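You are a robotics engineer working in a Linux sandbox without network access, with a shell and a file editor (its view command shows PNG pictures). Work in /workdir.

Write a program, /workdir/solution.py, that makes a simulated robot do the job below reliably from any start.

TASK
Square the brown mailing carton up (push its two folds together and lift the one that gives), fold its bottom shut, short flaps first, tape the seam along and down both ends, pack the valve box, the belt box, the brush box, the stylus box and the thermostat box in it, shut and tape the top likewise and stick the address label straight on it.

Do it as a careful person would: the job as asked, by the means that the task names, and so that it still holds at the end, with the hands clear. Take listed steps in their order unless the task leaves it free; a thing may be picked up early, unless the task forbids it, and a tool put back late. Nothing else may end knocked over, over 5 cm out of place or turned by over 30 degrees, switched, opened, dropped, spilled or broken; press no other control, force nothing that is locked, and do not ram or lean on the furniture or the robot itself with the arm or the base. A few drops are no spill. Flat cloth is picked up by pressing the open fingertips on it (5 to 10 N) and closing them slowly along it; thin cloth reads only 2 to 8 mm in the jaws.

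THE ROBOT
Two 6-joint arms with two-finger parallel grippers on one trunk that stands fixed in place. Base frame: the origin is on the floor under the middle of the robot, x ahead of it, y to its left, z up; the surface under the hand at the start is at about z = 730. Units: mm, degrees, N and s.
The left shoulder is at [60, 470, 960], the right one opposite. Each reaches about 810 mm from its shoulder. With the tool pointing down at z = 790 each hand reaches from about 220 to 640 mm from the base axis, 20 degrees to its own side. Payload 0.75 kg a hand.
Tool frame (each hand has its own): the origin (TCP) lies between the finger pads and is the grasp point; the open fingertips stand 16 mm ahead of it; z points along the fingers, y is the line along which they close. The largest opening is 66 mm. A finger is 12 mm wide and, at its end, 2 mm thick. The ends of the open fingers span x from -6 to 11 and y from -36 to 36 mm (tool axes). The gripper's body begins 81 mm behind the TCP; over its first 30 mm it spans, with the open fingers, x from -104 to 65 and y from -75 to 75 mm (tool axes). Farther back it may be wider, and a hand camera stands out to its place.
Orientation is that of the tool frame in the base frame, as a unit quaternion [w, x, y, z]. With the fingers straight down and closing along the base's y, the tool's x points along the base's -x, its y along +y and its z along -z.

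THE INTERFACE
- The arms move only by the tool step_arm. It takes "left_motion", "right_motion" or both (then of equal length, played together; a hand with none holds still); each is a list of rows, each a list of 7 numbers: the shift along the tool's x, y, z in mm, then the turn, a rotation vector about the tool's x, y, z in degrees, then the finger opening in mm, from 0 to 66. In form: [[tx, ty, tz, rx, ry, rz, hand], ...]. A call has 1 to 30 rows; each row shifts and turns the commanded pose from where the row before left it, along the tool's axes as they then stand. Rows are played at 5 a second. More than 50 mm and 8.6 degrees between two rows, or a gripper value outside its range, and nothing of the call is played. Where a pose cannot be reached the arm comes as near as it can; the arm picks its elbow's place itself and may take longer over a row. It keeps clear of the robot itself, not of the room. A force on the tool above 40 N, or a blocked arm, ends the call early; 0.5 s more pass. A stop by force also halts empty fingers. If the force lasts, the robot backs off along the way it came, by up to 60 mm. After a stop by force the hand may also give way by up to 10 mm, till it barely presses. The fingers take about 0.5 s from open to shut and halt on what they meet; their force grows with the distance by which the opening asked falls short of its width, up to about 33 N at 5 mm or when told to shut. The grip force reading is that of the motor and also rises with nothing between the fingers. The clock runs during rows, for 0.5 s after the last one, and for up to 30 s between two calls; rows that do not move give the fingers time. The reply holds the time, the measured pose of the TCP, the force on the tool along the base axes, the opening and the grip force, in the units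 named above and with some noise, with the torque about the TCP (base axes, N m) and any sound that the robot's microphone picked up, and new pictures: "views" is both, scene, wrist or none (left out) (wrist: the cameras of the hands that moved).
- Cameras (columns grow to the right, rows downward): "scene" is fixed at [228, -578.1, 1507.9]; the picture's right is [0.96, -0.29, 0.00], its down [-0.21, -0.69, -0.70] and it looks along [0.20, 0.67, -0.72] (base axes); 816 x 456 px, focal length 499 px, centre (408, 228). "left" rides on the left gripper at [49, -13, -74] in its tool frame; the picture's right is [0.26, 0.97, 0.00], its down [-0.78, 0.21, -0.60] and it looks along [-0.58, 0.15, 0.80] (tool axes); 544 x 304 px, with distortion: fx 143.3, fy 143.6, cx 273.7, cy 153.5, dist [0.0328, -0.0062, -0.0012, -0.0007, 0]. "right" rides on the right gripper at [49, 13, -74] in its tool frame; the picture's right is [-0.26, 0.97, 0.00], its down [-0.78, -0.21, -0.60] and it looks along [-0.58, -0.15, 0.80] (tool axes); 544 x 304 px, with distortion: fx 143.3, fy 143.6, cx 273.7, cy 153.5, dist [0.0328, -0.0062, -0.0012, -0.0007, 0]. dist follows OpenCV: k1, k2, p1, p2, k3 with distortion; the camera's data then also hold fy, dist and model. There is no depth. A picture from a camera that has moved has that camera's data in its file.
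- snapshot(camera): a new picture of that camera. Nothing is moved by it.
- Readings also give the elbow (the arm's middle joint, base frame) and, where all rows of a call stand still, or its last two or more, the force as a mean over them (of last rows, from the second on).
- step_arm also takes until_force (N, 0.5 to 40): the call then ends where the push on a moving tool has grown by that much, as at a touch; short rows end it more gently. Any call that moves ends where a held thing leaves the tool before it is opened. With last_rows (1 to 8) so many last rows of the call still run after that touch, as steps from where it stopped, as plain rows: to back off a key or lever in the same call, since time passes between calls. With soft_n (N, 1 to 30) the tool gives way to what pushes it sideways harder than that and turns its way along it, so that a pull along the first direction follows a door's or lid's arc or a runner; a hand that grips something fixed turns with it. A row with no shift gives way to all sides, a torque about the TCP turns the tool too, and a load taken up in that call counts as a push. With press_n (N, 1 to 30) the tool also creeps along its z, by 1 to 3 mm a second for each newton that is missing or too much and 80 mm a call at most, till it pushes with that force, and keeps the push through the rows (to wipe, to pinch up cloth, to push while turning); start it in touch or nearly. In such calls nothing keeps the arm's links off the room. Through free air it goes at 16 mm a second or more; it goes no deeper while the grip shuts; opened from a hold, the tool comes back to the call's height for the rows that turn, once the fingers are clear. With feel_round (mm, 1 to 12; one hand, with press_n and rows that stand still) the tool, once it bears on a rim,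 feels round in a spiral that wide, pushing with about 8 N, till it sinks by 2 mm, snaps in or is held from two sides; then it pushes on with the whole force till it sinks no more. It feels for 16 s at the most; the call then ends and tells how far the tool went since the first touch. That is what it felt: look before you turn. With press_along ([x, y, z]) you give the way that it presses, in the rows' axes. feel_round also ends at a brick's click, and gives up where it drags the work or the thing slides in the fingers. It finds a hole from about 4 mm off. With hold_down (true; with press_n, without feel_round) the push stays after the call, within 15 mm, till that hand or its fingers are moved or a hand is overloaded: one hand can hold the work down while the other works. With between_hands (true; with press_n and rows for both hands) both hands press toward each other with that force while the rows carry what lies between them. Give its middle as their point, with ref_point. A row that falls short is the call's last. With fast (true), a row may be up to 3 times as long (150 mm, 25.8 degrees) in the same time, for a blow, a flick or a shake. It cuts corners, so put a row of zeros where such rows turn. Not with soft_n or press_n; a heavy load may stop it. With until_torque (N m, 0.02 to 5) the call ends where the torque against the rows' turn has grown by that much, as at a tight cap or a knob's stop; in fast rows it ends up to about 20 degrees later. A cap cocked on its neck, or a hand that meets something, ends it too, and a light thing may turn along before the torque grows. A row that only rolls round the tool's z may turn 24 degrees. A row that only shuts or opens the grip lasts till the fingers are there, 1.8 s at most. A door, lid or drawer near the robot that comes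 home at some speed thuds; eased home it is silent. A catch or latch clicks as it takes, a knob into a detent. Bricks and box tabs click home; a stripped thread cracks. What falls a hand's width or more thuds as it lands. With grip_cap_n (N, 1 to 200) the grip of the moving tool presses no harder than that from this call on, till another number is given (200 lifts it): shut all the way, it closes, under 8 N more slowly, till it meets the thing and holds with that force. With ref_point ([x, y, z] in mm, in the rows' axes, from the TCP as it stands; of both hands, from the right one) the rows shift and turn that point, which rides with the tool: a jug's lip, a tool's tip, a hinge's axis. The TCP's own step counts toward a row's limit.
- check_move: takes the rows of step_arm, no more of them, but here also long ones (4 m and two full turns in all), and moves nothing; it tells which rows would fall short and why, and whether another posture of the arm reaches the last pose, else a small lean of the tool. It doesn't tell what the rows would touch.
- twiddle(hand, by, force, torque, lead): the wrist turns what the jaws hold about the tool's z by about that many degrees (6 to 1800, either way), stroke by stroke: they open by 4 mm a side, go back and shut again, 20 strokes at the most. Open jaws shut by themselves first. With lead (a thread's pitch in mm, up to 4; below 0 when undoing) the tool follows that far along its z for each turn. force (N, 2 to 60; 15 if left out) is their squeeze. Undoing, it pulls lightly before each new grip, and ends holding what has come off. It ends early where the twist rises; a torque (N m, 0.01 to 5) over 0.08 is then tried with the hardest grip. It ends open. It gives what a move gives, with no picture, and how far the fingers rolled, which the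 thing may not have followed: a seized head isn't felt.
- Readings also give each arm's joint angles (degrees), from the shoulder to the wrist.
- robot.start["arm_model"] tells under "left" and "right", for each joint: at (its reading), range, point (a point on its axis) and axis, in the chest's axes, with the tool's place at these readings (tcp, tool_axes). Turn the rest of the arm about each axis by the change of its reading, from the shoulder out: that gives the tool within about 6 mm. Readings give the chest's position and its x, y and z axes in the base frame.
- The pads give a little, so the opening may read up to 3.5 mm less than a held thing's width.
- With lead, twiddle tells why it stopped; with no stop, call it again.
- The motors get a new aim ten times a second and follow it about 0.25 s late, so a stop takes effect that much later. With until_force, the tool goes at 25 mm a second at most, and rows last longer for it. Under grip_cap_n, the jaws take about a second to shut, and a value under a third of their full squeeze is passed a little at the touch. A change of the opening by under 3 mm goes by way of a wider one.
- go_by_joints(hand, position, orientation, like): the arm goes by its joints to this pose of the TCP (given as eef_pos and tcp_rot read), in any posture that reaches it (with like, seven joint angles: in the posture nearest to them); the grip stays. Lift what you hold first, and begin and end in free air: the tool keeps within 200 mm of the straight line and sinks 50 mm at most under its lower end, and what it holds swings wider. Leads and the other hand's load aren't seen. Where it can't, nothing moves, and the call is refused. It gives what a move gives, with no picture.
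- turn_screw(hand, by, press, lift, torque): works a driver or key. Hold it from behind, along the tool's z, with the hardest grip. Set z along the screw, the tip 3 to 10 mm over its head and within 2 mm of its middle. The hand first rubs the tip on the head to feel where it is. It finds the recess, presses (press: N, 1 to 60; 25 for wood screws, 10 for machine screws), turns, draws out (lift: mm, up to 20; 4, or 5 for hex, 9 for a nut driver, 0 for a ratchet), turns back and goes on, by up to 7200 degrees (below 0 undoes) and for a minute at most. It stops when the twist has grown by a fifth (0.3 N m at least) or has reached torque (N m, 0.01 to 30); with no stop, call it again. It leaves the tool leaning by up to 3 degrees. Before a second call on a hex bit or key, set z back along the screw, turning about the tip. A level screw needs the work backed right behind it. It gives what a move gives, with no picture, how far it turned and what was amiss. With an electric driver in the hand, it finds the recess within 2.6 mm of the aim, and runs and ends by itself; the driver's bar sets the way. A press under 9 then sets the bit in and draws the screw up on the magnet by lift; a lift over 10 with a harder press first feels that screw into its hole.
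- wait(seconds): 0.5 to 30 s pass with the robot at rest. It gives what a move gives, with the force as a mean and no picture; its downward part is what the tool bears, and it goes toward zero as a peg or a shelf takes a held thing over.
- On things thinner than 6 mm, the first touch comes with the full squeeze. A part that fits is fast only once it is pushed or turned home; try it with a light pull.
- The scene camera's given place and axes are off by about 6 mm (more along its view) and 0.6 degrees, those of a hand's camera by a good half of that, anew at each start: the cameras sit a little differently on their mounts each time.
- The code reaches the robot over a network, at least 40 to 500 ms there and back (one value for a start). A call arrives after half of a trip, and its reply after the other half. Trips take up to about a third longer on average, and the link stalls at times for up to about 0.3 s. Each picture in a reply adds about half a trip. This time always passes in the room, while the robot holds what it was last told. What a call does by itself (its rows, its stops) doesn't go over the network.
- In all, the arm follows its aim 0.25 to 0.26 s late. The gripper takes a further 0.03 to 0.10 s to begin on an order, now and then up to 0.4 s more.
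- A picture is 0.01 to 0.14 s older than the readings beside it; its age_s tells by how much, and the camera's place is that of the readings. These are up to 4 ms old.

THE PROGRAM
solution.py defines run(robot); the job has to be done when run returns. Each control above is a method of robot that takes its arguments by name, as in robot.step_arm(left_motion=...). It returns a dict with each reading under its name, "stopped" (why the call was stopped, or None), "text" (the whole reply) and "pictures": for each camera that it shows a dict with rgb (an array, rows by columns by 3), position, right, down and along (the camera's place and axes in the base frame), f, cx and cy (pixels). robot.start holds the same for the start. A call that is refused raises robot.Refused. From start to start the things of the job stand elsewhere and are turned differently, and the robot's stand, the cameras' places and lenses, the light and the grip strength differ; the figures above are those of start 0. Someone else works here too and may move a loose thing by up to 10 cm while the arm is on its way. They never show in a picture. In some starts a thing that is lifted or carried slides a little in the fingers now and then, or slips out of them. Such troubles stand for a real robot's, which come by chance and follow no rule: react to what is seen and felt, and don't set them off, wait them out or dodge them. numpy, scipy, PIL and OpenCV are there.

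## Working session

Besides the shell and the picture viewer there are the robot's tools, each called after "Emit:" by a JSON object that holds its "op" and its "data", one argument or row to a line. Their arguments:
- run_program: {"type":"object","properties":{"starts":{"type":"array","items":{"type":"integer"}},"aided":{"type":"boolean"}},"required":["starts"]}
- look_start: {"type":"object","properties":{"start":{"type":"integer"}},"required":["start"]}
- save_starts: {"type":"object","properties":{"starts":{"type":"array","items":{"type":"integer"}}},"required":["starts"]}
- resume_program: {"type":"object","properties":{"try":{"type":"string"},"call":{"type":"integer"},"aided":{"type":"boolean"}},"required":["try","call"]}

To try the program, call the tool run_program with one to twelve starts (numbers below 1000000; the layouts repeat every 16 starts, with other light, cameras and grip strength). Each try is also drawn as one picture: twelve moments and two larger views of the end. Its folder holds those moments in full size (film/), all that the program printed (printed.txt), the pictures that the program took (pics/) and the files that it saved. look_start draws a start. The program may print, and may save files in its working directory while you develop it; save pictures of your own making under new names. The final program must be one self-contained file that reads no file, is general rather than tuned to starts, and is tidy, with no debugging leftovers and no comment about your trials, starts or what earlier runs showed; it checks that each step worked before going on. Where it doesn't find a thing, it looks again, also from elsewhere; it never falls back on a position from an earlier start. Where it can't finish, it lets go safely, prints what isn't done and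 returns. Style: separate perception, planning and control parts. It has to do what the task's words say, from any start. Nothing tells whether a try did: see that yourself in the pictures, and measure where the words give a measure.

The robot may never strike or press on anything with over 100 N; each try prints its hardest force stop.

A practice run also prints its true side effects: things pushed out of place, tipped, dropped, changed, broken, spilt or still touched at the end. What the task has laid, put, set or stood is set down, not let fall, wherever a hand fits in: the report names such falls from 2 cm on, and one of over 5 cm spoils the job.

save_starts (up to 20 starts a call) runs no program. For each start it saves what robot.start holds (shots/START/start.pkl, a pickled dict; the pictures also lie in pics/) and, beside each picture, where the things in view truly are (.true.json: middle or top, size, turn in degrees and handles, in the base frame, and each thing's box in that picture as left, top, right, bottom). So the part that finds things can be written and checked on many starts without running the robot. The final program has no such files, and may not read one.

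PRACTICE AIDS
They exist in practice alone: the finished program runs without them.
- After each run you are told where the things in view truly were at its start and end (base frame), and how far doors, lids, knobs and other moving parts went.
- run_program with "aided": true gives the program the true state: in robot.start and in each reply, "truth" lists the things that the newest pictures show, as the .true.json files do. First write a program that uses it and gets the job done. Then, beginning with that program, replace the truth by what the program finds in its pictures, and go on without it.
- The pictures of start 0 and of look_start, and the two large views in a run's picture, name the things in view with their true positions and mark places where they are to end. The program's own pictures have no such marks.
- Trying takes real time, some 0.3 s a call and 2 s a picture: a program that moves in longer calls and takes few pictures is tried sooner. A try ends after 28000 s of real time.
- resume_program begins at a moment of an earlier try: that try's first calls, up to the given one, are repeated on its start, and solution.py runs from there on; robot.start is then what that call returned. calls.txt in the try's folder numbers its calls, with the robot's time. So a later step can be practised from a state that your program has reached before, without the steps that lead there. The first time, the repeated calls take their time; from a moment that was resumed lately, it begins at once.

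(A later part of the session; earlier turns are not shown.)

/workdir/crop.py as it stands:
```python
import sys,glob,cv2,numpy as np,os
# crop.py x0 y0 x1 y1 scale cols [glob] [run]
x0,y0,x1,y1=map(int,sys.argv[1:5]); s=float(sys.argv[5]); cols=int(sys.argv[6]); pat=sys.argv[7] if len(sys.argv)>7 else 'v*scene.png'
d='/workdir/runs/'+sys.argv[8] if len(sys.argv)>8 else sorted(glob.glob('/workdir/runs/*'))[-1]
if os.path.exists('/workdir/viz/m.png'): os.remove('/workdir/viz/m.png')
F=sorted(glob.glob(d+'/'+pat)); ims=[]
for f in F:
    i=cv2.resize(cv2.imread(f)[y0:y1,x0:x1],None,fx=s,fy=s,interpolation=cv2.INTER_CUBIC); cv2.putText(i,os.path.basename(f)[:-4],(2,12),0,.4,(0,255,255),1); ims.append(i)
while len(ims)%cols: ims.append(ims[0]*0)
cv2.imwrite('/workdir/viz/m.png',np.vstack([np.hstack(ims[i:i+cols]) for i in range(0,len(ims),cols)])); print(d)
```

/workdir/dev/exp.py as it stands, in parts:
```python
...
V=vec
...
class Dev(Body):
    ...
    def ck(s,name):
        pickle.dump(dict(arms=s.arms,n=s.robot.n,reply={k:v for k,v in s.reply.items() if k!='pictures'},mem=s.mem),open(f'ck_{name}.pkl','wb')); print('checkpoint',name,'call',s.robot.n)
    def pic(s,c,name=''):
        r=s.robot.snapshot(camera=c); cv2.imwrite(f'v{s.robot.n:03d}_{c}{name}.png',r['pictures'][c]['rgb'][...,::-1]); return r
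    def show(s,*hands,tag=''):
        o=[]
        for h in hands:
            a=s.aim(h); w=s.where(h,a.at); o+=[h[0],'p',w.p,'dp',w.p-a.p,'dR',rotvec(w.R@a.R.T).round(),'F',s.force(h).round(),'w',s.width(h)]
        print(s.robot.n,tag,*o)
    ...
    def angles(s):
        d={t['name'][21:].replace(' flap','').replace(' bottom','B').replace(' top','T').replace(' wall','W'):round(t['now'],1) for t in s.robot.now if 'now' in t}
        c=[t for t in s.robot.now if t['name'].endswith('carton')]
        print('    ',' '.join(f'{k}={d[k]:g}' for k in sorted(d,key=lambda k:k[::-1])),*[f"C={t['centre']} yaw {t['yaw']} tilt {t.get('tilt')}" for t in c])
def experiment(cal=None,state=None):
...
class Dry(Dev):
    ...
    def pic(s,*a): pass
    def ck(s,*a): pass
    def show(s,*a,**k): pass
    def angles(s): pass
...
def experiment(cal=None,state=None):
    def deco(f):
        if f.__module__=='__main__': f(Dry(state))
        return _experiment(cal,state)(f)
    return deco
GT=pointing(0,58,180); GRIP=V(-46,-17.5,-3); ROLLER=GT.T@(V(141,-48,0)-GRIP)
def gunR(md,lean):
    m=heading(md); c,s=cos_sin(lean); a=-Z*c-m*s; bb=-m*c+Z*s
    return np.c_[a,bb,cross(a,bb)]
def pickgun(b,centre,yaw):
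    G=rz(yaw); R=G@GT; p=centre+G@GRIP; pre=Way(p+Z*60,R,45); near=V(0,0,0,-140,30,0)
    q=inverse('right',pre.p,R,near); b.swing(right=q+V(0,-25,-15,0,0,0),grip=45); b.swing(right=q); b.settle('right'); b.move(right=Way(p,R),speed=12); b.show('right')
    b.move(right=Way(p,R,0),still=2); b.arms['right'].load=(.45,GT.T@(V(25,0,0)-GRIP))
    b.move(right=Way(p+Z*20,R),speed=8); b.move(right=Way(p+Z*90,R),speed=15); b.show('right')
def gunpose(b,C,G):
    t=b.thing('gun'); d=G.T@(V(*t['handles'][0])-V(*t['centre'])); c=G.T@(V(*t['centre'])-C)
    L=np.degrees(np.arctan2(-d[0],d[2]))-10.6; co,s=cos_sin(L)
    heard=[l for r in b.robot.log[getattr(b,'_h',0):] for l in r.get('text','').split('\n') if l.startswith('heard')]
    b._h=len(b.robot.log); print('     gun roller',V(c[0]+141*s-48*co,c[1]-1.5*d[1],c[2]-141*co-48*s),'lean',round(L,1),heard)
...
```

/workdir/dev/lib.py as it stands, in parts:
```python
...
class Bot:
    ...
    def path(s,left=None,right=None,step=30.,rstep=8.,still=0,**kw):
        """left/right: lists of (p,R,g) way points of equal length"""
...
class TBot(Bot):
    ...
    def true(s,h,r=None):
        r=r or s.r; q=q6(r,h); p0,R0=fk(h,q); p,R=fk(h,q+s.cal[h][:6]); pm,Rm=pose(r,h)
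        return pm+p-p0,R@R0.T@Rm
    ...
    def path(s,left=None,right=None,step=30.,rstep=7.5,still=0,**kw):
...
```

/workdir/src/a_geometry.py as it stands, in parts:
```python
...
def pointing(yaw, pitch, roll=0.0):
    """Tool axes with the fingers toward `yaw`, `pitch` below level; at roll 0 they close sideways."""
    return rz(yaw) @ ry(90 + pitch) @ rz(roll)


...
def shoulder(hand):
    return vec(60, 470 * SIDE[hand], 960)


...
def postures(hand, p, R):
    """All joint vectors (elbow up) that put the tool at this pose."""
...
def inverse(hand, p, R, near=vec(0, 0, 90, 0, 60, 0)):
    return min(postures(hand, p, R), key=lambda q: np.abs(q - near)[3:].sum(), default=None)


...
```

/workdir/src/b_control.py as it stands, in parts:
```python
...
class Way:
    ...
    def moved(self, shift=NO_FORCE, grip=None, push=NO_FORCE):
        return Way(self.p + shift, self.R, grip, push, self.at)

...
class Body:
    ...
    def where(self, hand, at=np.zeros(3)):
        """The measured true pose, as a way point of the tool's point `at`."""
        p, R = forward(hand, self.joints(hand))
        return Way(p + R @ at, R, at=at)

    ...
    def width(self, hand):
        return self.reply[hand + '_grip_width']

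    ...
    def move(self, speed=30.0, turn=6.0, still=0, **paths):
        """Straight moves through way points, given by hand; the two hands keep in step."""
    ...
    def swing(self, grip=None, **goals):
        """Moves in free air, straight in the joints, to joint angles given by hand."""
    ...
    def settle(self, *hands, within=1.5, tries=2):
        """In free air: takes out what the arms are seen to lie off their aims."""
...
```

View /workdir/viz/m.png

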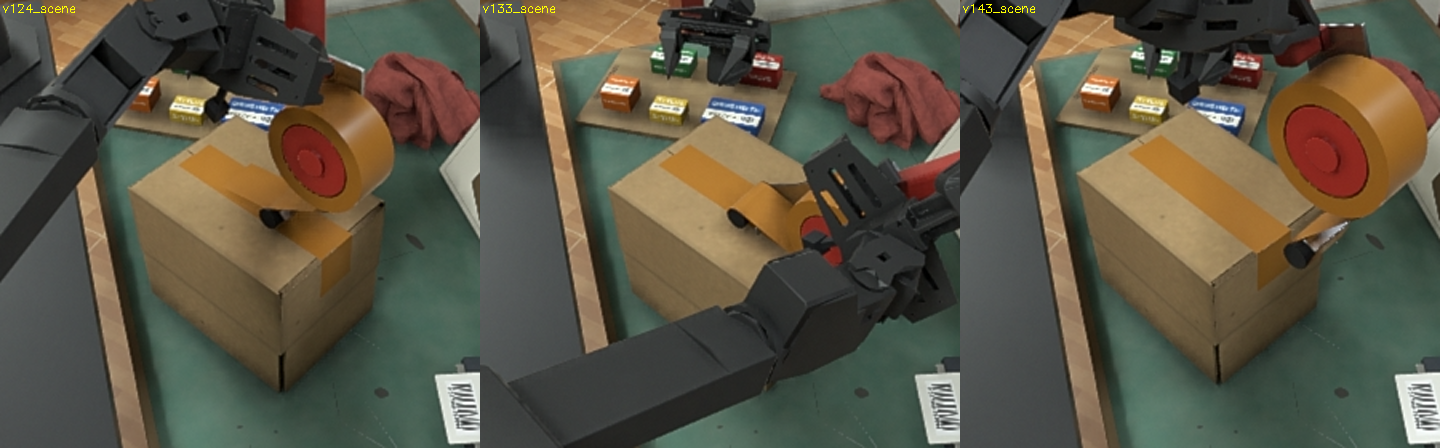

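```bash
cd /workdir && python3 - <<'E'
import pickle
for r in ('029','030','032','033'):
    L=pickle.load(open(f'runs/{r}_start0/log.pkl','rb'))
    print(r,[(x['n'],x.get('clock'),l[7:]) for x in L for l in x.get('text','').split('\n') if l.startswith('heard')])
print([k for k in L[2].keys()])
E
cat > dev/s_tape.py <<'E'
import sys; sys.path.insert(0,'/workdir/dev')
from exp import *
import itertools
HAND=np.array([(x,y,z) for x in(-15,15) for y in(-75,75) for z in(-81,-111)]+[(x,y,z) for x in(-104,-60) for y in(-21,21) for z in(-92,-128)]+[(65,y,z) for y in(-25,25) for z in(-75,-111)]+[(x,y,z) for x,y in((40,0),(-40,0),(0,40),(0,-40)) for z in(-140,-200,-235)],float)
def slab(P): 
    dx=P[:,0]-170; dz=P[:,2]-833
    return np.min(np.where((dx>0)&(dz>0),np.hypot(dx,dz),np.maximum(dx,dz)))
PATH=[(155,-55,-10),(125,-55,-10),(125,0,-10),(60,12,-5),(0,12,-5),(-60,12,0),(-100,12,20),(-113,12,40),(-125,0,60),(-125,-45,68),(-145,-60,60),(-145,-70,25)]
def score(p,roll,yaw,cx,cy,top):
    GT=pointing(0,p,roll); a=-46 if p<95 else -46-(p-90)*.5; GRIP=V(a,-17.5,-3); RO=GT.T@(V(141,-48,0)-GRIP); G=rz(yaw); best=None
    for br in (1,-1):
        m=[1e9]*4; ok=True
        for u,z,L in PATH:
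            R=gunR(yaw+180,L)@GT; t=V(cx,cy,top)+G@V(u,0,z)-R@RO
            Q=[q for q in postures('right',t,R) if q[4]*br>0]
            if not Q: ok=False; break
            q=Q[0]; d=np.linalg.norm(t-200*R[:,2]-shoulder('right'))
            if u<155 and np.abs(q-ql).max()>110: ok=False; break
            ql=q; m=np.minimum(m,[600-d,abs(q[4]),175-np.abs(q[[3,5]]).max(),slab(HAND@R.T+t)])
        if ok and (best is None or m[1]>best[1]): best=m
    return best
if __name__=='__main__':
  for p,roll in itertools.product((50,58,70,90,110,122),(0,180)):
    print('p',p,'roll',roll)
    for cx in (380,430,480,530):
        out=[]
        for yaw in range(-100,1,10):
            ys=[]
            for cy in range(-160,101,20):
                s=[score(p,roll,yaw,cx,cy,t) for t in(915,837)]
                if all(m is not None and m[0]>15 and m[1]>12 and m[2]>5 and m[3]>12 for m in s): ys.append(cy)
            if ys: out.append(f'{yaw}:[{ys[0]},{ys[-1]}]')
        if out: print('   cx',cx,*out)
E
time python3 dev/s_tape.py
```

```text
029 [(107, 292.9, 'rip'), (110, 295.3, 'rip'), (115, 301.3, 'rip')]
030 [(121, 308.5, 'rip'), (123, 311.5, 'rip, snap')]
032 [(117, 303.5, 'rip'), (121, 311.7, 'rip, rip'), (132, 322.2, 'snap')]
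033 [(123, 315.6, 'rip'), (125, 317.5, 'snap, rip'), (130, 323.2, 'rip'), (135, 329.1, 'snap')]
['stopped', 'text', 'taken', 'truth', 'pictures', 'n', 'call', 'kw']
p 50 roll 0
p 50 roll 180
   cx 530 -50:[-160,-120]
p 58 roll 0
p 58 roll 180
   cx 530 -60:[-160,-160] -50:[-160,-100] -40:[-160,-100]
p 70 roll 0
p 70 roll 180
p 90 roll 0
   cx 380 -80:[-160,-160]
p 90 roll 180
   cx 380 -80:[-160,-160]
   cx 430 -80:[-160,-160] -70:[-160,-120]
   cx 480 -70:[-160,-120] -60:[-160,-60]
   cx 530 -70:[-160,-140] -60:[-160,-80] -50:[-160,-20] -40:[-160,40]
p 110 roll 0
   cx 530 -30:[-160,-40]
p 110 roll 180
   cx 480 -80:[-160,-160] -70:[-160,-100]
   cx 530 -70:[-160,-120] -60:[-160,-60] -50:[-160,0] -40:[-160,60] -30:[-160,-40]
p 122 roll 0
   cx 430 -80:[-160,-120]
   cx 480 -80:[-160,-140]
   cx 530 -40:[-160,-120] -30:[-160,-140]
p 122 roll 180
   cx 480 -70:[-160,-100] -60:[-160,-40] -50:[-160,0] -40:[-160,40]
   cx 530 -70:[-160,-120] -60:[-160,-60] -50:[-160,-20] -40:[-160,20] -30:[-160,-140]
real	0m14.478s
user	0m14.497s
sys	0m0.066s
```

```bash
cd /workdir && cat > solution.py <<'E'
import sys; sys.path.insert(0,'/workdir/dev')
from exp import *
@experiment(cal=0,state=('029','gun'))
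def run(b):
    C=V(368,0,913.5); yaw=-58; G=rz(yaw); md=yaw+180; U=G[:,0]
    def gun(u,z,lean,f=NO_FORCE,v=0): return Way(C+G@V(u,v,z),gunR(md,lean)@GT,None,f,ROLLER)
    def rep(): print('w',b.width('right'),end=''); b.gunpose(C,G)
    b.move(right=gun(150,-55,-25,v=30)); b.settle('right'); rep()
    for f in (1,2,3,4):
        b.move(right=gun(125.5,-58+5*f,-25,-f*U,v=30),speed=5); rep()
    b.move(right=gun(125.5,-15,-25,-4*U,v=30),speed=5); rep()
    b.move(right=gun(150,30,-25,v=30),speed=8); rep()
    b.move(right=gun(130,90,-25,v=30),speed=8); rep(); b.pic('scene')
    b.move(right=gun(60,70,-50,v=30),speed=8); rep()
    b.move(right=gun(20,50,-60,v=0),speed=8); rep()
    b.move(right=gun(100,40,-55,v=-35),speed=12); b.settle('right'); rep(); b.pic('scene')
    b.move(right=gun(100,12,-55,-5*Z,v=-35),speed=5); rep()
    b.move(right=gun(60,12,-55,-5*Z-U,v=-35),speed=5); rep()
    b.move(right=gun(60,12,-65,-5*Z-U,v=-35),speed=5,turn=3); rep()
    b.move(right=gun(20,50,-55,v=-35),speed=8); rep()
    b.move(right=gun(40,150,-10,v=-35),speed=15); rep(); b.pic('scene')
E
python3 solution.py
```

```text
r 2 q [ 22.  10. 107.  79.  22. -61.] min|q5| 22.0 maxstep 4.0 minq3 107.0
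w 21.8r 5 q [ 26.   9. 107.  78.  19. -59.] min|q5| 19.0 maxstep 1.0 minq3 107.0
w 21.8r 1 q [ 26.   9. 107.  76.  19. -57.] min|q5| 19.0 maxstep 3.0 minq3 107.0
w 21.8r 1 q [ 26.   8. 106.  73.  19. -54.] min|q5| 19.0 maxstep 3.0 minq3 106.0
w 21.8r 1 q [ 26.   8. 106.  71.  20. -51.] min|q5| 19.0 maxstep 3.0 minq3 106.0
w 21.8r 5 q [ 26.   6. 103.  60.  21. -40.] min|q5| 20.0 maxstep 2.0 minq3 103.0
w 21.8r 7 q [ 22.   5.  96.  49.  29. -29.] min|q5| 21.0 maxstep 2.0 minq3 96.0
w 21.8r 8 q [ 25.   3.  87.  34.  35. -11.] min|q5| 29.0 maxstep 3.0 minq3 87.0
w 21.8r 10 q [ 22.   7. 102.  83.  34. -41.] min|q5| 33.0 maxstep 5.0 minq3 87.0
w 21.8r 7 q [ 23.   7. 116. 109.  38. -62.] min|q5| 34.0 maxstep 4.0 minq3 102.0
w 21.8r 8 q [ 10.   3. 119.  96.  46. -59.] min|q5| 38.0 maxstep 2.0 minq3 116.0
w 21.8r 6 q [ 10.   7. 121. 101.  47. -66.] min|q5| 46.0 maxstep 1.0 minq3 119.0
w 21.8r 8 q [ 17.   5. 124. 107.  42. -69.] min|q5| 42.0 maxstep 1.0 minq3 121.0
w 21.8r 4 q [ 14.  12. 125. 114.  53. -72.] min|q5| 42.0 maxstep 3.0 minq3 124.0
w 21.8r 7 q [ 24.  -1. 122. 105.  34. -60.] min|q5| 34.0 maxstep 3.0 minq3 122.0
w 21.8r 8 q [ 52.  -4.  77. -16.  50.  30.] min|q5| 24.0 maxstep 22.0 minq3 77.0
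w 21.8
```

Emit:
{"op": "resume_program", "data": {
  "try": "029_start0",
  "call": 106,
  "aided": true
}}

```text
start 0: the program ran to its end; ended at 324 s after 22 calls; force stops 0; side effects: order back bottom is still touched; order front bottom is still touched; order gun is still touched; picture: runs/034_start0/film.png
truly, at the start (base frame, mm): brown mailing carton middle [394.0, 5.0, 732.0], turned -94.0 degrees; valve box middle [498.0, 416.0, 758.0], turned -32.0 degrees; brown mailing carton inside top [350.0, 8.0, 813.0], turned -94.0 degrees; belt box middle [445.0, 312.0, 751.0], turned -32.0 degrees; brush box middle [391.0, 477.0, 753.0], turned -32.0 degrees; stylus box middle [358.0, 361.0, 750.0], turned -32.0 degrees; thermostat box middle [294.0, 418.0, 755.0], turned -32.0 degrees; address label middle [545.0, -254.0, 805.0], turned -104.0 degrees; brown mailing carton left bottom flap middle [309.0, 41.0, 738.0], turned to 0.0 degrees (shut 90.0, open 0.0); brown mailing carton front bottom flap middle [303.0, 11.0, 732.0], turned to 0.0 degrees (shut 90.0, open 0.0); brown mailing carton left wall middle [396.0, 35.0, 738.0], turned to 2.0 degrees (shut 90.0, open 0.0); brown mailing carton back bottom flap middle [292.0, -149.0, 741.0], turned to 0.0 degrees (shut 90.0, open 0.0); brown mailing carton back wall middle [383.0, -155.0, 741.0], turned to 178.0 degrees (shut 90.0, open 0.0); brown mailing carton right bottom flap middle [294.0, -179.0, 735.0], turned to -0.0 degrees (shut 90.0, open 0.0); brown mailing carton left top flap middle [483.0, 29.0, 738.0], turned to 0.0 degrees (shut 90.0, open 0.0); order board middle [397.0, 401.0, 734.0], turned -122.0 degrees
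truly, at the end (base frame, mm): brown mailing carton middle [298.0, -41.0, 861.0], turned -59.0 degrees; valve box middle [498.0, 416.0, 758.0], turned -32.0 degrees; brown mailing carton inside top [368.0, 2.0, 906.0], turned -59.0 degrees; belt box middle [445.0, 312.0, 751.0], turned -32.0 degrees; brush box middle [391.0, 477.0, 753.0], turned -32.0 degrees; stylus box middle [358.0, 361.0, 750.0], turned -32.0 degrees; thermostat box middle [294.0, 418.0, 755.0], turned -32.0 degrees; address label middle [545.0, -254.0, 805.0], turned -104.0 degrees; brown mailing carton left bottom flap middle [331.0, 59.0, 907.0], turned to 91.6 degrees (shut 90.0, open 0.0); red tape gun middle [403.0, -121.0, 1200.0], turned 158.0 degrees; brown mailing carton front bottom flap middle [333.0, -20.0, 912.0], turned to 90.3 degrees (shut 90.0, open 0.0); brown mailing carton back bottom flap middle [407.0, 18.0, 912.0], turned to 89.9 degrees (shut 90.0, open 0.0); brown mailing carton back wall middle [441.0, 39.0, 861.0], turned to 92.4 degrees (shut 90.0, open 0.0); brown mailing carton right bottom flap middle [408.0, -61.0, 906.0], turned to 93.0 degrees (shut 90.0, open 0.0); brown mailing carton front top flap middle [299.0, -41.0, 770.0], turned to 0.4 degrees (shut 90.0, open 0.0); brown mailing carton right wall middle [428.0, -97.0, 861.0], turned to 87.6 degrees (shut 90.0, open 0.0)
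truly, parts that move: brown mailing carton left bottom flap turns from 90 (shut) to 0 (open) degrees: 0 at the start, 0 to 91.7 on the way, 91.6 at the end; brown mailing carton front bottom flap turns from 90 (shut) to 0 (open) degrees: 0 at the start, 0 to 90.3 on the way, 90.3 at the end; brown mailing carton left wall turns from 90 (shut) to 0 (open) degrees: 2 at the start, 2 to 2 on the way, 2 at the end; brown mailing carton back bottom flap turns from 90 (shut) to 0 (open) degrees: 0 at the start, 0 to 90 on the way, 89.9 at the end; brown mailing carton back wall turns from 90 (shut) to 0 (open) degrees: 178 at the start, 92.3 to 178 on the way, 92.4 at the end; brown mailing carton right bottom flap turns from 90 (shut) to 0 (open) degrees: -0 at the start, -0 to 93 on the way, 93 at the end; brown mailing carton left top flap turns from 90 (shut) to 0 (open) degrees: 0 at the start, 0 to 0 on the way, 0 at the end; brown mailing carton right wall turns from 90 (shut) to 0 (open) degrees: 87.7 at the start, 87.5 to 87.7 on the way, 87.6 at the end
w 21.5     gun roller [150.4  34.3 -53.3] lean -24.9 []
w 21.5     gun roller [131.7  34.7 -52.4] lean -25.3 []
w 21.5     gun roller [131.2  33.9 -50.4] lean -25.3 []
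w 22.1     gun roller [132.4  33.  -47.6] lean -23.5 []
w 23.1     gun roller [130.8  33.1 -46.1] lean -22.1 []
w 23.3     gun roller [131.7  32.3 -24. ] lean -21.6 []
w 21.7     gun roller [154.8  33.4  24.2] lean -24.0 []
w 21.7     gun roller [137.4  35.2  83.6] lean -23.1 []
w 21.7     gun roller [58.3 37.  74.8] lean -49.6 []
w 21.7     gun roller [18.6  9.7 59.9] lean -60.5 []
w 21.8     gun roller [ 99.2 -32.5  36.1] lean -53.5 []
w 23.2     gun roller [ 94.6 -46.7  10.2] lean -56.3 []
w 23.5     gun roller [ 83.9 -49.4   9.8] lean -54.9 []
w 23.4     gun roller [ 86.2 -45.9  15.1] lean -66.1 []
w 22.4     gun roller [ 22.3 -56.6  38.5] lean -50.7 []
w 21.8     gun roller [ 60.4 -42.2 149.9] lean -4.7 []
```

```bash
cd /workdir && python3 crop.py 280 130 560 380 1.7 3
```

```text
/workdir/runs/034_start0
```

View /workdir/viz/m.png

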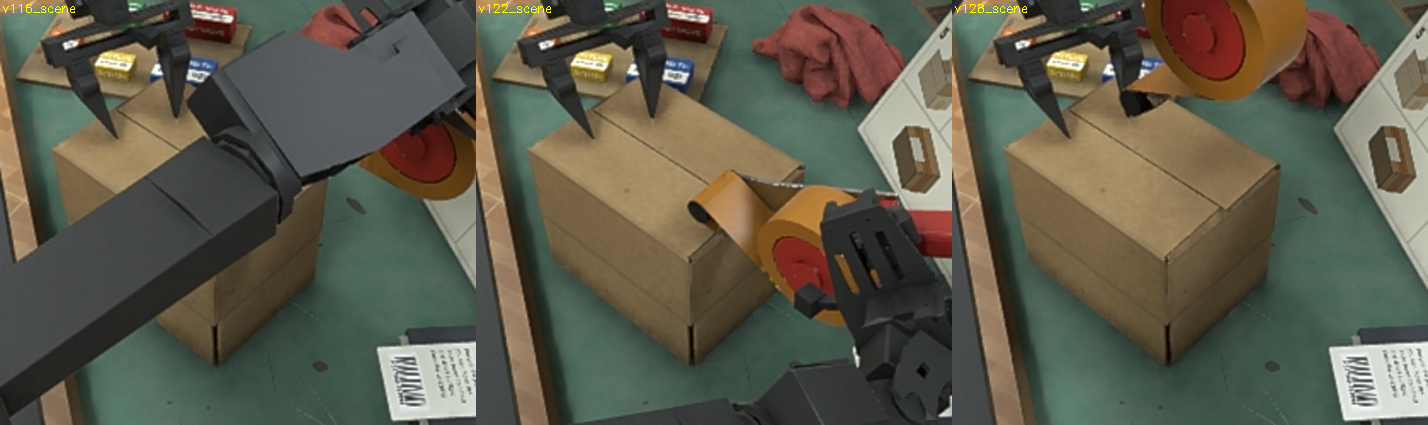

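```bash
cd /workdir && cat dev/lib.py | head -80; python3 - <<'E'
import pickle,glob,json,numpy as np,cv2,sys
# top-down rectified views (table plane) of the scene camera for all 16 layouts
tiles=[]
for n in range(16):
    s=pickle.load(open(f'/workdir/shots/{n}/start.pkl','rb')); c=s['pictures']['scene']
    xs=np.arange(900,100,-3.); ys=np.arange(650,-650,-3.)
    P=np.stack(np.broadcast_arrays(xs[:,None],ys[None,:],730.),-1)-np.array(c['position'])
    d=P@np.array(c['along']); u=c['cx']+c['f']*(P@np.array(c['right']))/d; v=c['cy']+c['f']*(P@np.array(c['down']))/d
    im=cv2.remap(c['rgb'][...,::-1],u.astype('f4'),v.astype('f4'),cv2.INTER_LINEAR)
    for x in range(200,900,200): cv2.line(im,(0,int((900-x)/3)),(5,int((900-x)/3)),(0,255,255))
    for x in range(200,900,200):
        for y in range(-600,601,200): cv2.circle(im,(int((650-y)/3),int((900-x)/3)),1,(0,255,255),-1)
    cv2.putText(im,str(n),(4,14),0,.5,(0,255,255),2); tiles.append(im)
cv2.imwrite('/workdir/viz/m.png',np.vstack([np.hstack(tiles[i:i+4]) for i in range(0,16,4)]))
E
```

```text
import numpy as np, cv2, pickle, time, json, os
from scipy.spatial.transform import Rotation as Rot
from scipy.optimize import least_squares
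np.set_printoptions(precision=1, suppress=True, linewidth=200)
def rx(a): return Rot.from_euler('x', a, degrees=True).as_matrix()
def ry(a): return Rot.from_euler('y', a, degrees=True).as_matrix()
def rz(a): return Rot.from_euler('z', a, degrees=True).as_matrix()
def rv(R): return Rot.from_matrix(R).as_rotvec(degrees=True)
def rot(v): return Rot.from_rotvec(v, degrees=True).as_matrix()
def V(*a): return np.array(a, float)
def unit(v): v=np.asarray(v,float); return v/np.linalg.norm(v)
SIDE={'left':1,'right':-1}
LO=V(-175,-104,2,-175,-105,-175); HI=V(175,70,178,175,126,175)
def q6(r,h):
    q=np.array(r[h+'_joint angles'],float)[[0,1,3,4,5,6]]
    return q*(V(-1,1,1,-1,1,-1) if h=='left' else 1)
def q7(q,h):
    q=q*(V(-1,1,1,-1,1,-1) if h=='left' else 1)
    return [q[0],q[1],0.,q[2],q[3],q[4],q[5]]
def chain(h,q):
    s=V(60,470*SIDE[h],960); R1=rz(q[0]); R2=R1@ry(q[1]); e=s+R2@V(60,0,300)
    R3=R2@ry(q[2]); w=e+R3@V(0,0,300); R4=R3@rz(q[3]); R5=R4@ry(q[4]); R6=R5@rz(q[5])
    return dict(pts=[s,s,e,w,w,w],axes=[V(0,0,1),R1[:,1],R1[:,1],R3[:,2],R4[:,1],R5[:,2]],p=w+200*R6[:,2],R=R6)
def fk(h,q):
    c=chain(h,q); return c['p'],c['R']
def ik_all(h,p,R):
    w=p-200*R[:,2]-V(60,470*SIDE[h],960); L1=np.hypot(60,300); d=np.linalg.norm(w)
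    if d>L1+299.5 or d<60: return []
    q1=np.degrees(np.arctan2(w[1],w[0])); a=np.degrees(np.arctan2(np.hypot(w[0],w[1]),w[2]))
    b=np.degrees(np.arccos((L1*L1+d*d-9e4)/(2*L1*d))); c=np.degrees(np.arccos((L1*L1+9e4-d*d)/(600*L1)))
    q2=a-b-11.31; q3=180-c+11.31
    M=(rz(q1)@ry(q2+q3)).T@R; out=[]
    for s in (1,-1):
        q5=s*np.degrees(np.arccos(np.clip(M[2,2],-1,1)))
        q4=np.degrees(np.arctan2(s*M[1,2],s*M[0,2])); q6_=np.degrees(np.arctan2(s*M[2,1],-s*M[2,0]))
        q=V(q1,q2,q3,q4,q5,q6_)
        if (q>=LO).all() and (q<=HI).all(): out.append(q)
    return out
def ik(h,p,R,near=None):
    s=ik_all(h,np.asarray(p,float),R)
    if not s: return None
    return min(s,key=lambda q:np.abs(q-(near if near is not None else V(0,0,90,0,60,0)))[3:].sum())
def pose(r,h):
    q=r[h+'_tcp_rot']
    return np.array(r[h+'_eef_pos'],float), Rot.from_quat([q[1],q[2],q[3],q[0]]).as_matrix()
def quat(R):
    q=Rot.from_matrix(R).as_quat(); return [q[3],q[0],q[1],q[2]]
DOWN=np.diag([-1.,1,-1])
def down(yaw=0,tilt=0,roll=0): return rz(yaw)@ry(-tilt)@DOWN@rz(roll)
def frame(z,x=None,y=None):
    z=unit(z)
    if x is not None:
        x=unit(x-z*np.dot(x,z)); return np.c_[x,np.cross(z,x),z]
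    y=unit(y-z*np.dot(y,z)); return np.c_[np.cross(y,z),y,z]
def camR(c): return np.array([c['right'],c['down'],c['along']],float).T
def proj(c,P,R=None,p=None):
    R=camR(c) if R is None else R; p=np.array(c['position'],float) if p is None else p
    X=(np.atleast_2d(P)-p)@R
    x=X[:,:2]/X[:,2:]
    if 'dist' in c:
        k1,k2,p1,p2,k3=c['dist']; r2=np.minimum((x**2).sum(1),6.5); f=1+k1*r2+k2*r2**2
        x=np.c_[x[:,0]*f+2*p1*x[:,0]*x[:,1]+p2*(r2+2*x[:,0]**2), x[:,1]*f+p1*(r2+2*x[:,1]**2)+2*p2*x[:,0]*x[:,1]]
    return x*[c['f'],c.get('fy',c['f'])]+[c['cx'],c['cy']]
def rays(c,uv,R=None):
    uv=np.atleast_2d(np.asarray(uv,float))
    K=np.array([[c['f'],0,c['cx']],[0,c.get('fy',c['f']),c['cy']],[0,0,1]])
    x=cv2.undistortPointsIter(uv.reshape(-1,1,2),K,np.array(c.get('dist',[0,0,0,0,0]),float),None,None,(3,30,1e-6)).reshape(-1,2)
    d=np.c_[x,np.ones(len(x))]@(camR(c) if R is None else R).T
    return d/np.linalg.norm(d,axis=1,keepdims=True)
def onplane(c,uv,z,R=None,p=None):
    p=np.array(c['position'],float) if p is None else p
    d=rays(c,uv,R); return p+d*((z-p[2])/d[:,2])[:,None]

class Bot:
    """Development wrapper: tracks the commanded poses and logs every reply."""
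    def __init__(s,robot,cmd=None):
        s.robot=robot; s.r=robot.start; s.log=[s.r]
        s.cmd={h:pose(s.r,h) for h in SIDE}; s.g={h:66. for h in SIDE}
        if cmd: s.cmd.update(cmd)
    def note(s,r):
```

View /workdir/viz/m.png

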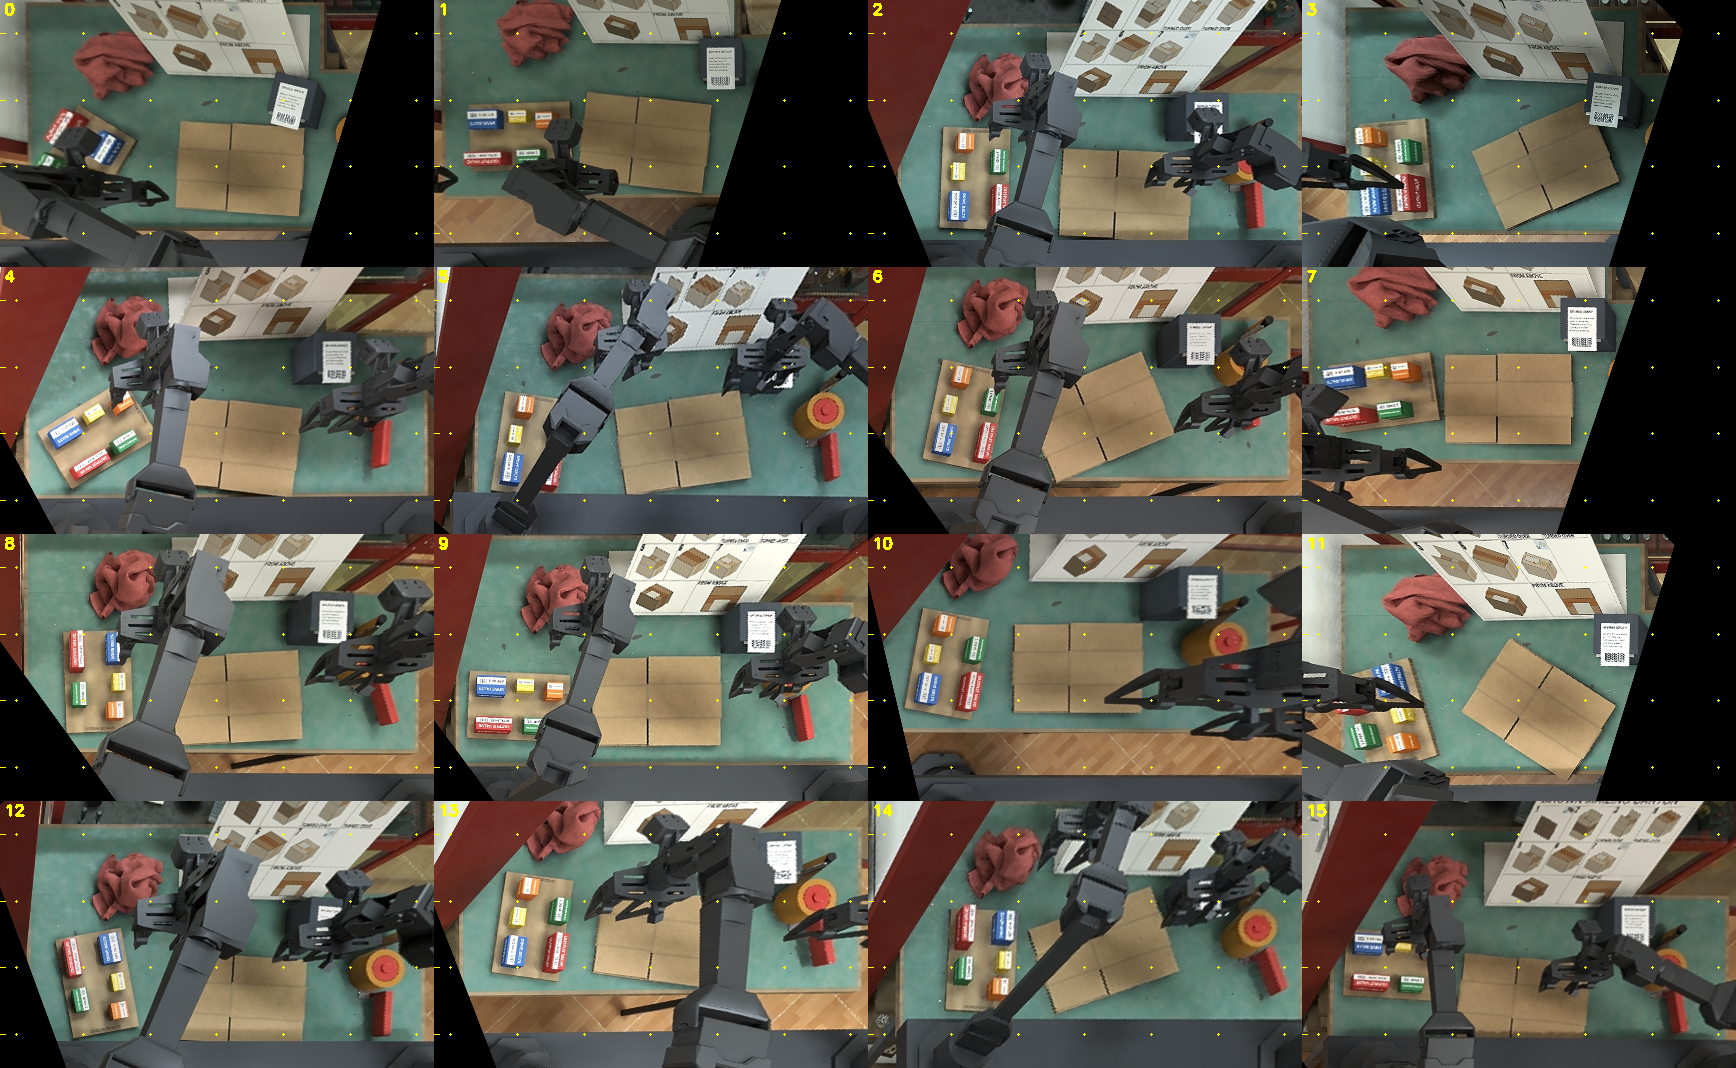

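```bash
cd /workdir && python3 - <<'E'
import json,glob
for n in range(16):
    T={}
    for f in glob.glob(f'shots/{n}/pics/*.true.json'):
        d=json.load(open(f)); 
        for t in (d if isinstance(d,list) else d.get('things',[])): T[t['name']]=t
    if not T:
        import pickle
        fs=glob.glob(f'shots/{n}/*.true.json')
        for f in fs:
            d=json.load(open(f))
            for t in (d if isinstance(d,list) else d.get('things',[])): T[t['name']]=t
    print(n,*[f"{k.split()[-1]} {T[k].get('centre',T[k].get('middle'))[:2]} {T[k].get('yaw',T[k].get('turn'))}" for k in ('brown mailing carton','address label','label feeder','red tape gun','order board') if k in T],sep=' | ')
E
sed -i 's/^PATH=.*/PATH=[(155,-55,-10),(125,-55,-10),(125,0,-10),(60,12,-5),(0,12,-5),(-60,12,0),(-100,12,15),(-113,12,30),(-125,0,48),(-125,-45,52),(-145,-60,45),(-145,-70,15)]/; s/(50,58,70,90,110,122),(0,180)/(58,66,75,90,110,122),(180,)/; s/m\[1\]>12/m[1]>9/; s/(380,430,480,530)/(380,420,460,500)/' dev/s_tape.py; python3 dev/s_tape.py
```

```text
0 | carton [394.0, 5.0] -94.0 | label [545.0, -254.0] -104.0 | board [397.0, 401.0] -122.0
1 | carton [476.0, 92.0] -97.0 | label [659.0, -230.0] -90.0 | board [487.0, 382.0] 1.0
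2 | carton [327.0, -16.0] -93.0 | label [509.0, -280.0] -90.0 | board [373.0, 346.0] 88.0
3 | carton [374.0, -16.0] -67.0 | label [550.0, -310.0] -97.0 | board [391.0, 358.0] 95.0
4 | carton [361.0, 41.0] -97.0 | label [559.0, -280.0] -90.0 | board [389.0, 362.0] 31.0
5 | carton [367.0, -19.0] -81.0 | label [559.0, -330.0] -90.0 | board [368.0, 357.0] 82.0
6 | carton [406.0, 33.0] -68.0 | label [609.0, -280.0] -90.0 | board [443.0, 356.0] 78.0
7 | label [659.0, -230.0] -90.0 | board [506.0, 390.0] 8.0
8 | carton [406.0, 18.0] -87.0 | label [597.0, -277.0] -92.0 | board [459.0, 353.0] -88.0
9 | carton [390.0, 55.0] -90.0 | label [559.0, -280.0] -90.0 | board [377.0, 388.0] -3.0
10 | carton [490.0, 105.0] -90.0 | label [659.0, -230.0] -90.0 | board [501.0, 415.0] 80.0
11 | label [550.0, -327.0] -91.0 | board [376.0, 369.0] -74.0
12 | carton [310.0, 18.0] -94.0 | label [492.0, -262.0] -95.0
13 | carton [477.0, 55.0] -99.0 | label [639.0, -279.0] -88.0 | board [501.0, 361.0] 81.0
14 | carton [412.0, 54.0] -71.0 | label [543.0, -273.0] -85.0 | board [408.0, 336.0] -93.0
15 | carton [316.0, 78.0] -95.0 | label [509.0, -280.0] -90.0
p 58 roll 180
   cx 380 -50:[-160,-60] -40:[-100,0] -30:[-80,60] -20:[-60,20]
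   cx 420 -50:[-160,-60] -40:[-160,0] -30:[-100,40]
   cx 460 -60:[-120,-120] -50:[-160,-60] -40:[-140,0] -30:[-100,-40]
   cx 500 -60:[-160,-140] -50:[-160,-80] -40:[-160,0]
p 66 roll 180
   cx 380 -70:[-160,-160]
   cx 420 -70:[-160,-160]
p 75 roll 180
   cx 380 -80:[-160,-160] -60:[-100,-60] -10:[-160,0] 0:[-160,-120]
   cx 420 -70:[-140,-120] -60:[-60,-60] -20:[-160,-120] -10:[-160,-100]
   cx 460 -70:[-140,-120] -20:[-160,-60]
   cx 500 -30:[-160,-160]
p 90 roll 180
   cx 380 -90:[-160,-160] -80:[-160,-140] -70:[-160,-80] -60:[-160,-20] -50:[-160,40] -40:[-160,80] -30:[-160,100] -20:[-160,100] -10:[-160,40] 0:[-160,-60]
   cx 420 -80:[-160,-120] -70:[-160,-80] -60:[-160,-20] -50:[-160,40] -40:[-160,80] -30:[-160,100] -20:[-160,80] -10:[-160,-40]
   cx 460 -80:[-160,-140] -70:[-160,-80] -60:[-160,-20] -50:[-160,20] -40:[-160,80] -30:[-160,100] -20:[-160,0]
   cx 500 -80:[-160,-160] -70:[-160,-100] -60:[-160,-40] -50:[-160,20] -40:[-160,80] -30:[-160,40] -20:[-160,-160]
p 110 roll 180
   cx 380 -80:[-100,-80] -70:[-160,-40] -60:[-160,0] -50:[-160,60] -40:[-160,100] -30:[-160,100] -20:[-160,100] -10:[-140,40] 0:[-120,-40]
   cx 420 -80:[-160,-100] -70:[-160,-60] -60:[-160,0] -50:[-160,40] -40:[-160,100] -30:[-160,100] -20:[-160,80] -10:[-160,-20]
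   cx 460 -90:[-160,-160] -80:[-160,-100] -70:[-160,-60] -60:[-160,0] -50:[-160,40] -40:[-160,100] -30:[-160,100] -20:[-160,0] -10:[-160,-160]
   cx 500 -80:[-160,-120] -70:[-160,-80] -60:[-160,-20] -50:[-160,40] -40:[-160,80] -30:[-160,40] -20:[-160,-120]
p 122 roll 180
   cx 460 -70:[-140,-60] -60:[-160,-20] -30:[-140,60]
   cx 500 -80:[-160,-120] -70:[-160,-80] -60:[-160,-40] -50:[-160,20] -40:[-160,60] -30:[-160,-20]
```

```bash
cd /workdir && sed -i 's/^GT=pointing(0,58,180); GRIP=V(-46,-17.5,-3)/GT=pointing(0,105,180); GRIP=V(-52,-17.5,-7)/; s/near=V(0,0,0,-140,30,0)/near=V(0,0,0,0,60,180)/' dev/exp.py && cat > solution.py <<'E'
import sys; sys.path.insert(0,'/workdir/dev')
from exp import *
@experiment(cal=0,state=('026','long'))
def run(b):
    C=V(368,1,913.5); yaw=-58.5; G=rz(yaw); md=yaw+180; U=G[:,0]
    b.move(right=b.aim('right').moved(V(0,-200,30)))
    print(postures('right',V(400,-435,760),rz(-14)@GT),postures('right',V(400,-435,760),rz(7)@GT))
    pickgun(b,V(439,-430,759),-14)
    def gun(u,z,lean,f=NO_FORCE,v=0): return Way(C+G@V(u,v,z),gunR(md,lean)@GT,None,f,ROLLER)
    def hold(u,z,f=0,g=66): return Way(C+G@V(u,0,z),G@pointing(-20,60,180),g,-f*Z,FINGERTIP)
    def side(z,f=0): return Way(C+G@V(-40,60,z),G@pointing(-45,40,180),0,-f*Z,FINGERTIP)
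    def rep(): print('w',b.width('right'),end=''); b.gunpose(C,G)
    b.swing(right=b.arms['right'].q+V(0,-15,-20,0,0,0))
    w=gun(230,40,-10); print(postures('right',w.tcp,w.R))
    b.swing(right=inverse('right',w.tcp,w.R,V(0,0,0,0,40,0))); b.move(right=w)
    b.move(left=hold(-55,75)); b.move(left=hold(-55,4,12),speed=10)
    b.move(right=gun(150,-52,-10)); b.settle('right'); rep(); b.pic('right'); b.ck('gun')
    for f in (0,1,2,3,4): b.move(right=gun(126,-52,-10,-f*U),speed=5); rep()
    b.move(right=gun(126,0,-10,-3.5*U),speed=6); rep()
    b.move(right=[gun(114+12*c,12*s,-10,-3.5*c*U-4*s*Z) for c,s in map(cos_sin,(20,40,60,75,90))]+[gun(95,12,-8,-4.5*Z-U)],speed=4); rep()
    b.move(right=gun(20,12,-5,-4.5*Z-U),speed=8); rep(); b.pic('scene')
    b.move(left=[hold(-55,25),side(30)],speed=15); b.move(left=side(3,10),speed=8); b.show('left')
    b.move(right=gun(-50,12,0,-4.5*Z-U),speed=8); rep()
    b.move(right=gun(-100,12,25,-4*Z-U),speed=6,turn=4); rep(); b.pic('scene'); b.ck('end')
    b.move(right=[gun(-114-12*s,12*c,35+20*s,3*s*U-4*c*Z) for c,s in map(cos_sin,(0,20,40,60,75,90))],speed=4,turn=4); rep(); b.pic('left')
    b.move(right=gun(-126,-50,55,3*U),speed=5); rep(); b.angles(); b.pic('left')
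    b.move(right=[gun(-150,-60,50),gun(-155,-75,10)],speed=8); rep()
    b.move(right=gun(-200,0,0),speed=12); b.move(right=gun(-100,100,-10),speed=20); rep()
    b.move(left=[side(30),Way(C+G@V(-230,60,0),G@pointing(-40,10,180),66)]); b.pic('left'); b.pic('scene'); b.angles()
E
python3 solution.py
```

```text
r 7 q [12. -2. 97. 40. 92. 81.] min|q5| 74.0 maxstep 5.0 minq3 80.0
[array([   3.3,   30.5,  111. ,    5.5,   53. , -166.6]), array([   3.3,   30.5,  111. , -174.5,  -53. ,   13.4])] []
r 35 q [   4.   -4.   99.    5.   59. -166.] min|q5| 59.0 maxstep 7.0 minq3 97.0
r 7 q [   4.   21.  114.    5.   59. -166.] min|q5| 59.0 maxstep 4.0 minq3 99.0
r 5 q [   4.   30.  115.    6.   50. -167.] min|q5| 50.0 maxstep 2.0 minq3 114.0
r 1 q [   4.   30.  115.    6.   50. -167.] min|q5| 50.0 maxstep 0.0 minq3 115.0
r 3 q [   4.   27.  115.    6.   53. -166.] min|q5| 50.0 maxstep 1.0 minq3 115.0
r 5 q [   4.   17.  113.    5.   64. -165.] min|q5| 53.0 maxstep 2.0 minq3 113.0
r 6 q [   4.    2.   93.    5.   64. -165.] min|q5| 64.0 maxstep 3.0 minq3 93.0
[array([  23.7,    3.3,  120.9,  173.5,   49.2, -164.1]), array([ 23.7,   3.3, 120.9,  -6.5, -49.2,  15.9])]
r 27 q [ 24.   3. 121.  -7. -49.  16.] min|q5| 1.0 maxstep 7.0 minq3 93.0
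r 1 q [ 24.   3. 121.  -7. -49.  16.] min|q5| 49.0 maxstep 0.0 minq3 121.0
l 3 q [ -51.   11.   92.  -17.   51. -145.] min|q5| 46.0 maxstep 2.0 minq3 92.0
l 8 q [ -51.   15.  100.  -21.   39. -139.] min|q5| 39.0 maxstep 2.0 minq3 92.0
r 5 q [ 38.  16. 126.   9. -67.   4.] min|q5| 49.0 maxstep 4.0 minq3 121.0
w 0.0r 5 q [ 42.  16. 125.  14. -67.   2.] min|q5| 67.0 maxstep 1.0 minq3 125.0
w 0.0r 1 q [ 42.  16. 125.  14. -67.   2.] min|q5| 67.0 maxstep 0.0 minq3 125.0
w 0.0r 1 q [ 42.  16. 125.  14. -67.   2.] min|q5| 67.0 maxstep 0.0 minq3 125.0
w 0.0r 1 q [ 42.  16. 125.  14. -67.   2.] min|q5| 67.0 maxstep 0.0 minq3 125.0
w 0.0r 1 q [ 42.  16. 125.  14. -67.   2.] min|q5| 67.0 maxstep 0.0 minq3 125.0
w 0.0r 9 q [ 42.   9. 123.  15. -58.  -1.] min|q5| 58.0 maxstep 1.0 minq3 123.0
w 0.0r 13 q [ 48.   8. 120.  22. -56.  -9.] min|q5| 56.0 maxstep 1.0 minq3 120.0
w 0.0r 10 q [ 60.  13. 113.  35. -58. -24.] min|q5| 56.0 maxstep 1.0 minq3 113.0
w 0.0l 9 q [-33.  24.  91. -57.  60. -81.] min|q5| 39.0 maxstep 12.0 minq3 91.0
l 4 q [-33.  26.  93. -59.  58. -77.] min|q5| 58.0 maxstep 1.0 minq3 91.0
r 9 q [ 70.  20. 101.  45. -59. -39.] min|q5| 58.0 maxstep 2.0 minq3 101.0
w 0.0r 9 q [ 81.  33.  79.  54. -55. -76.] min|q5| 55.0 maxstep 4.0 minq3 79.0
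w 0.0r 12 q [  87.   53.   52.   64.  -48. -118.] min|q5| 48.0 maxstep 5.0 minq3 52.0
w 0.0r 10 q [  87.   57.   53.   60.  -51. -111.] min|q5| 48.0 maxstep 1.0 minq3 52.0
w 0.0r 11 q [ 82.  43.  78.  52. -65. -55.] min|q5| 51.0 maxstep 8.0 minq3 46.0
w 0.0r 8 q [ 83.  40.  69.  60. -61. -58.] min|q5| 61.0 maxstep 1.0 minq3 69.0
r 8 q [ 73.  17.  90.  57. -53. -46.] min|q5| 53.0 maxstep 4.0 minq3 69.0
w 0.0l 10 q [-10.  19. 138. -87.  80. -23.] min|q5| 58.0 maxstep 9.0 minq3 91.0
```

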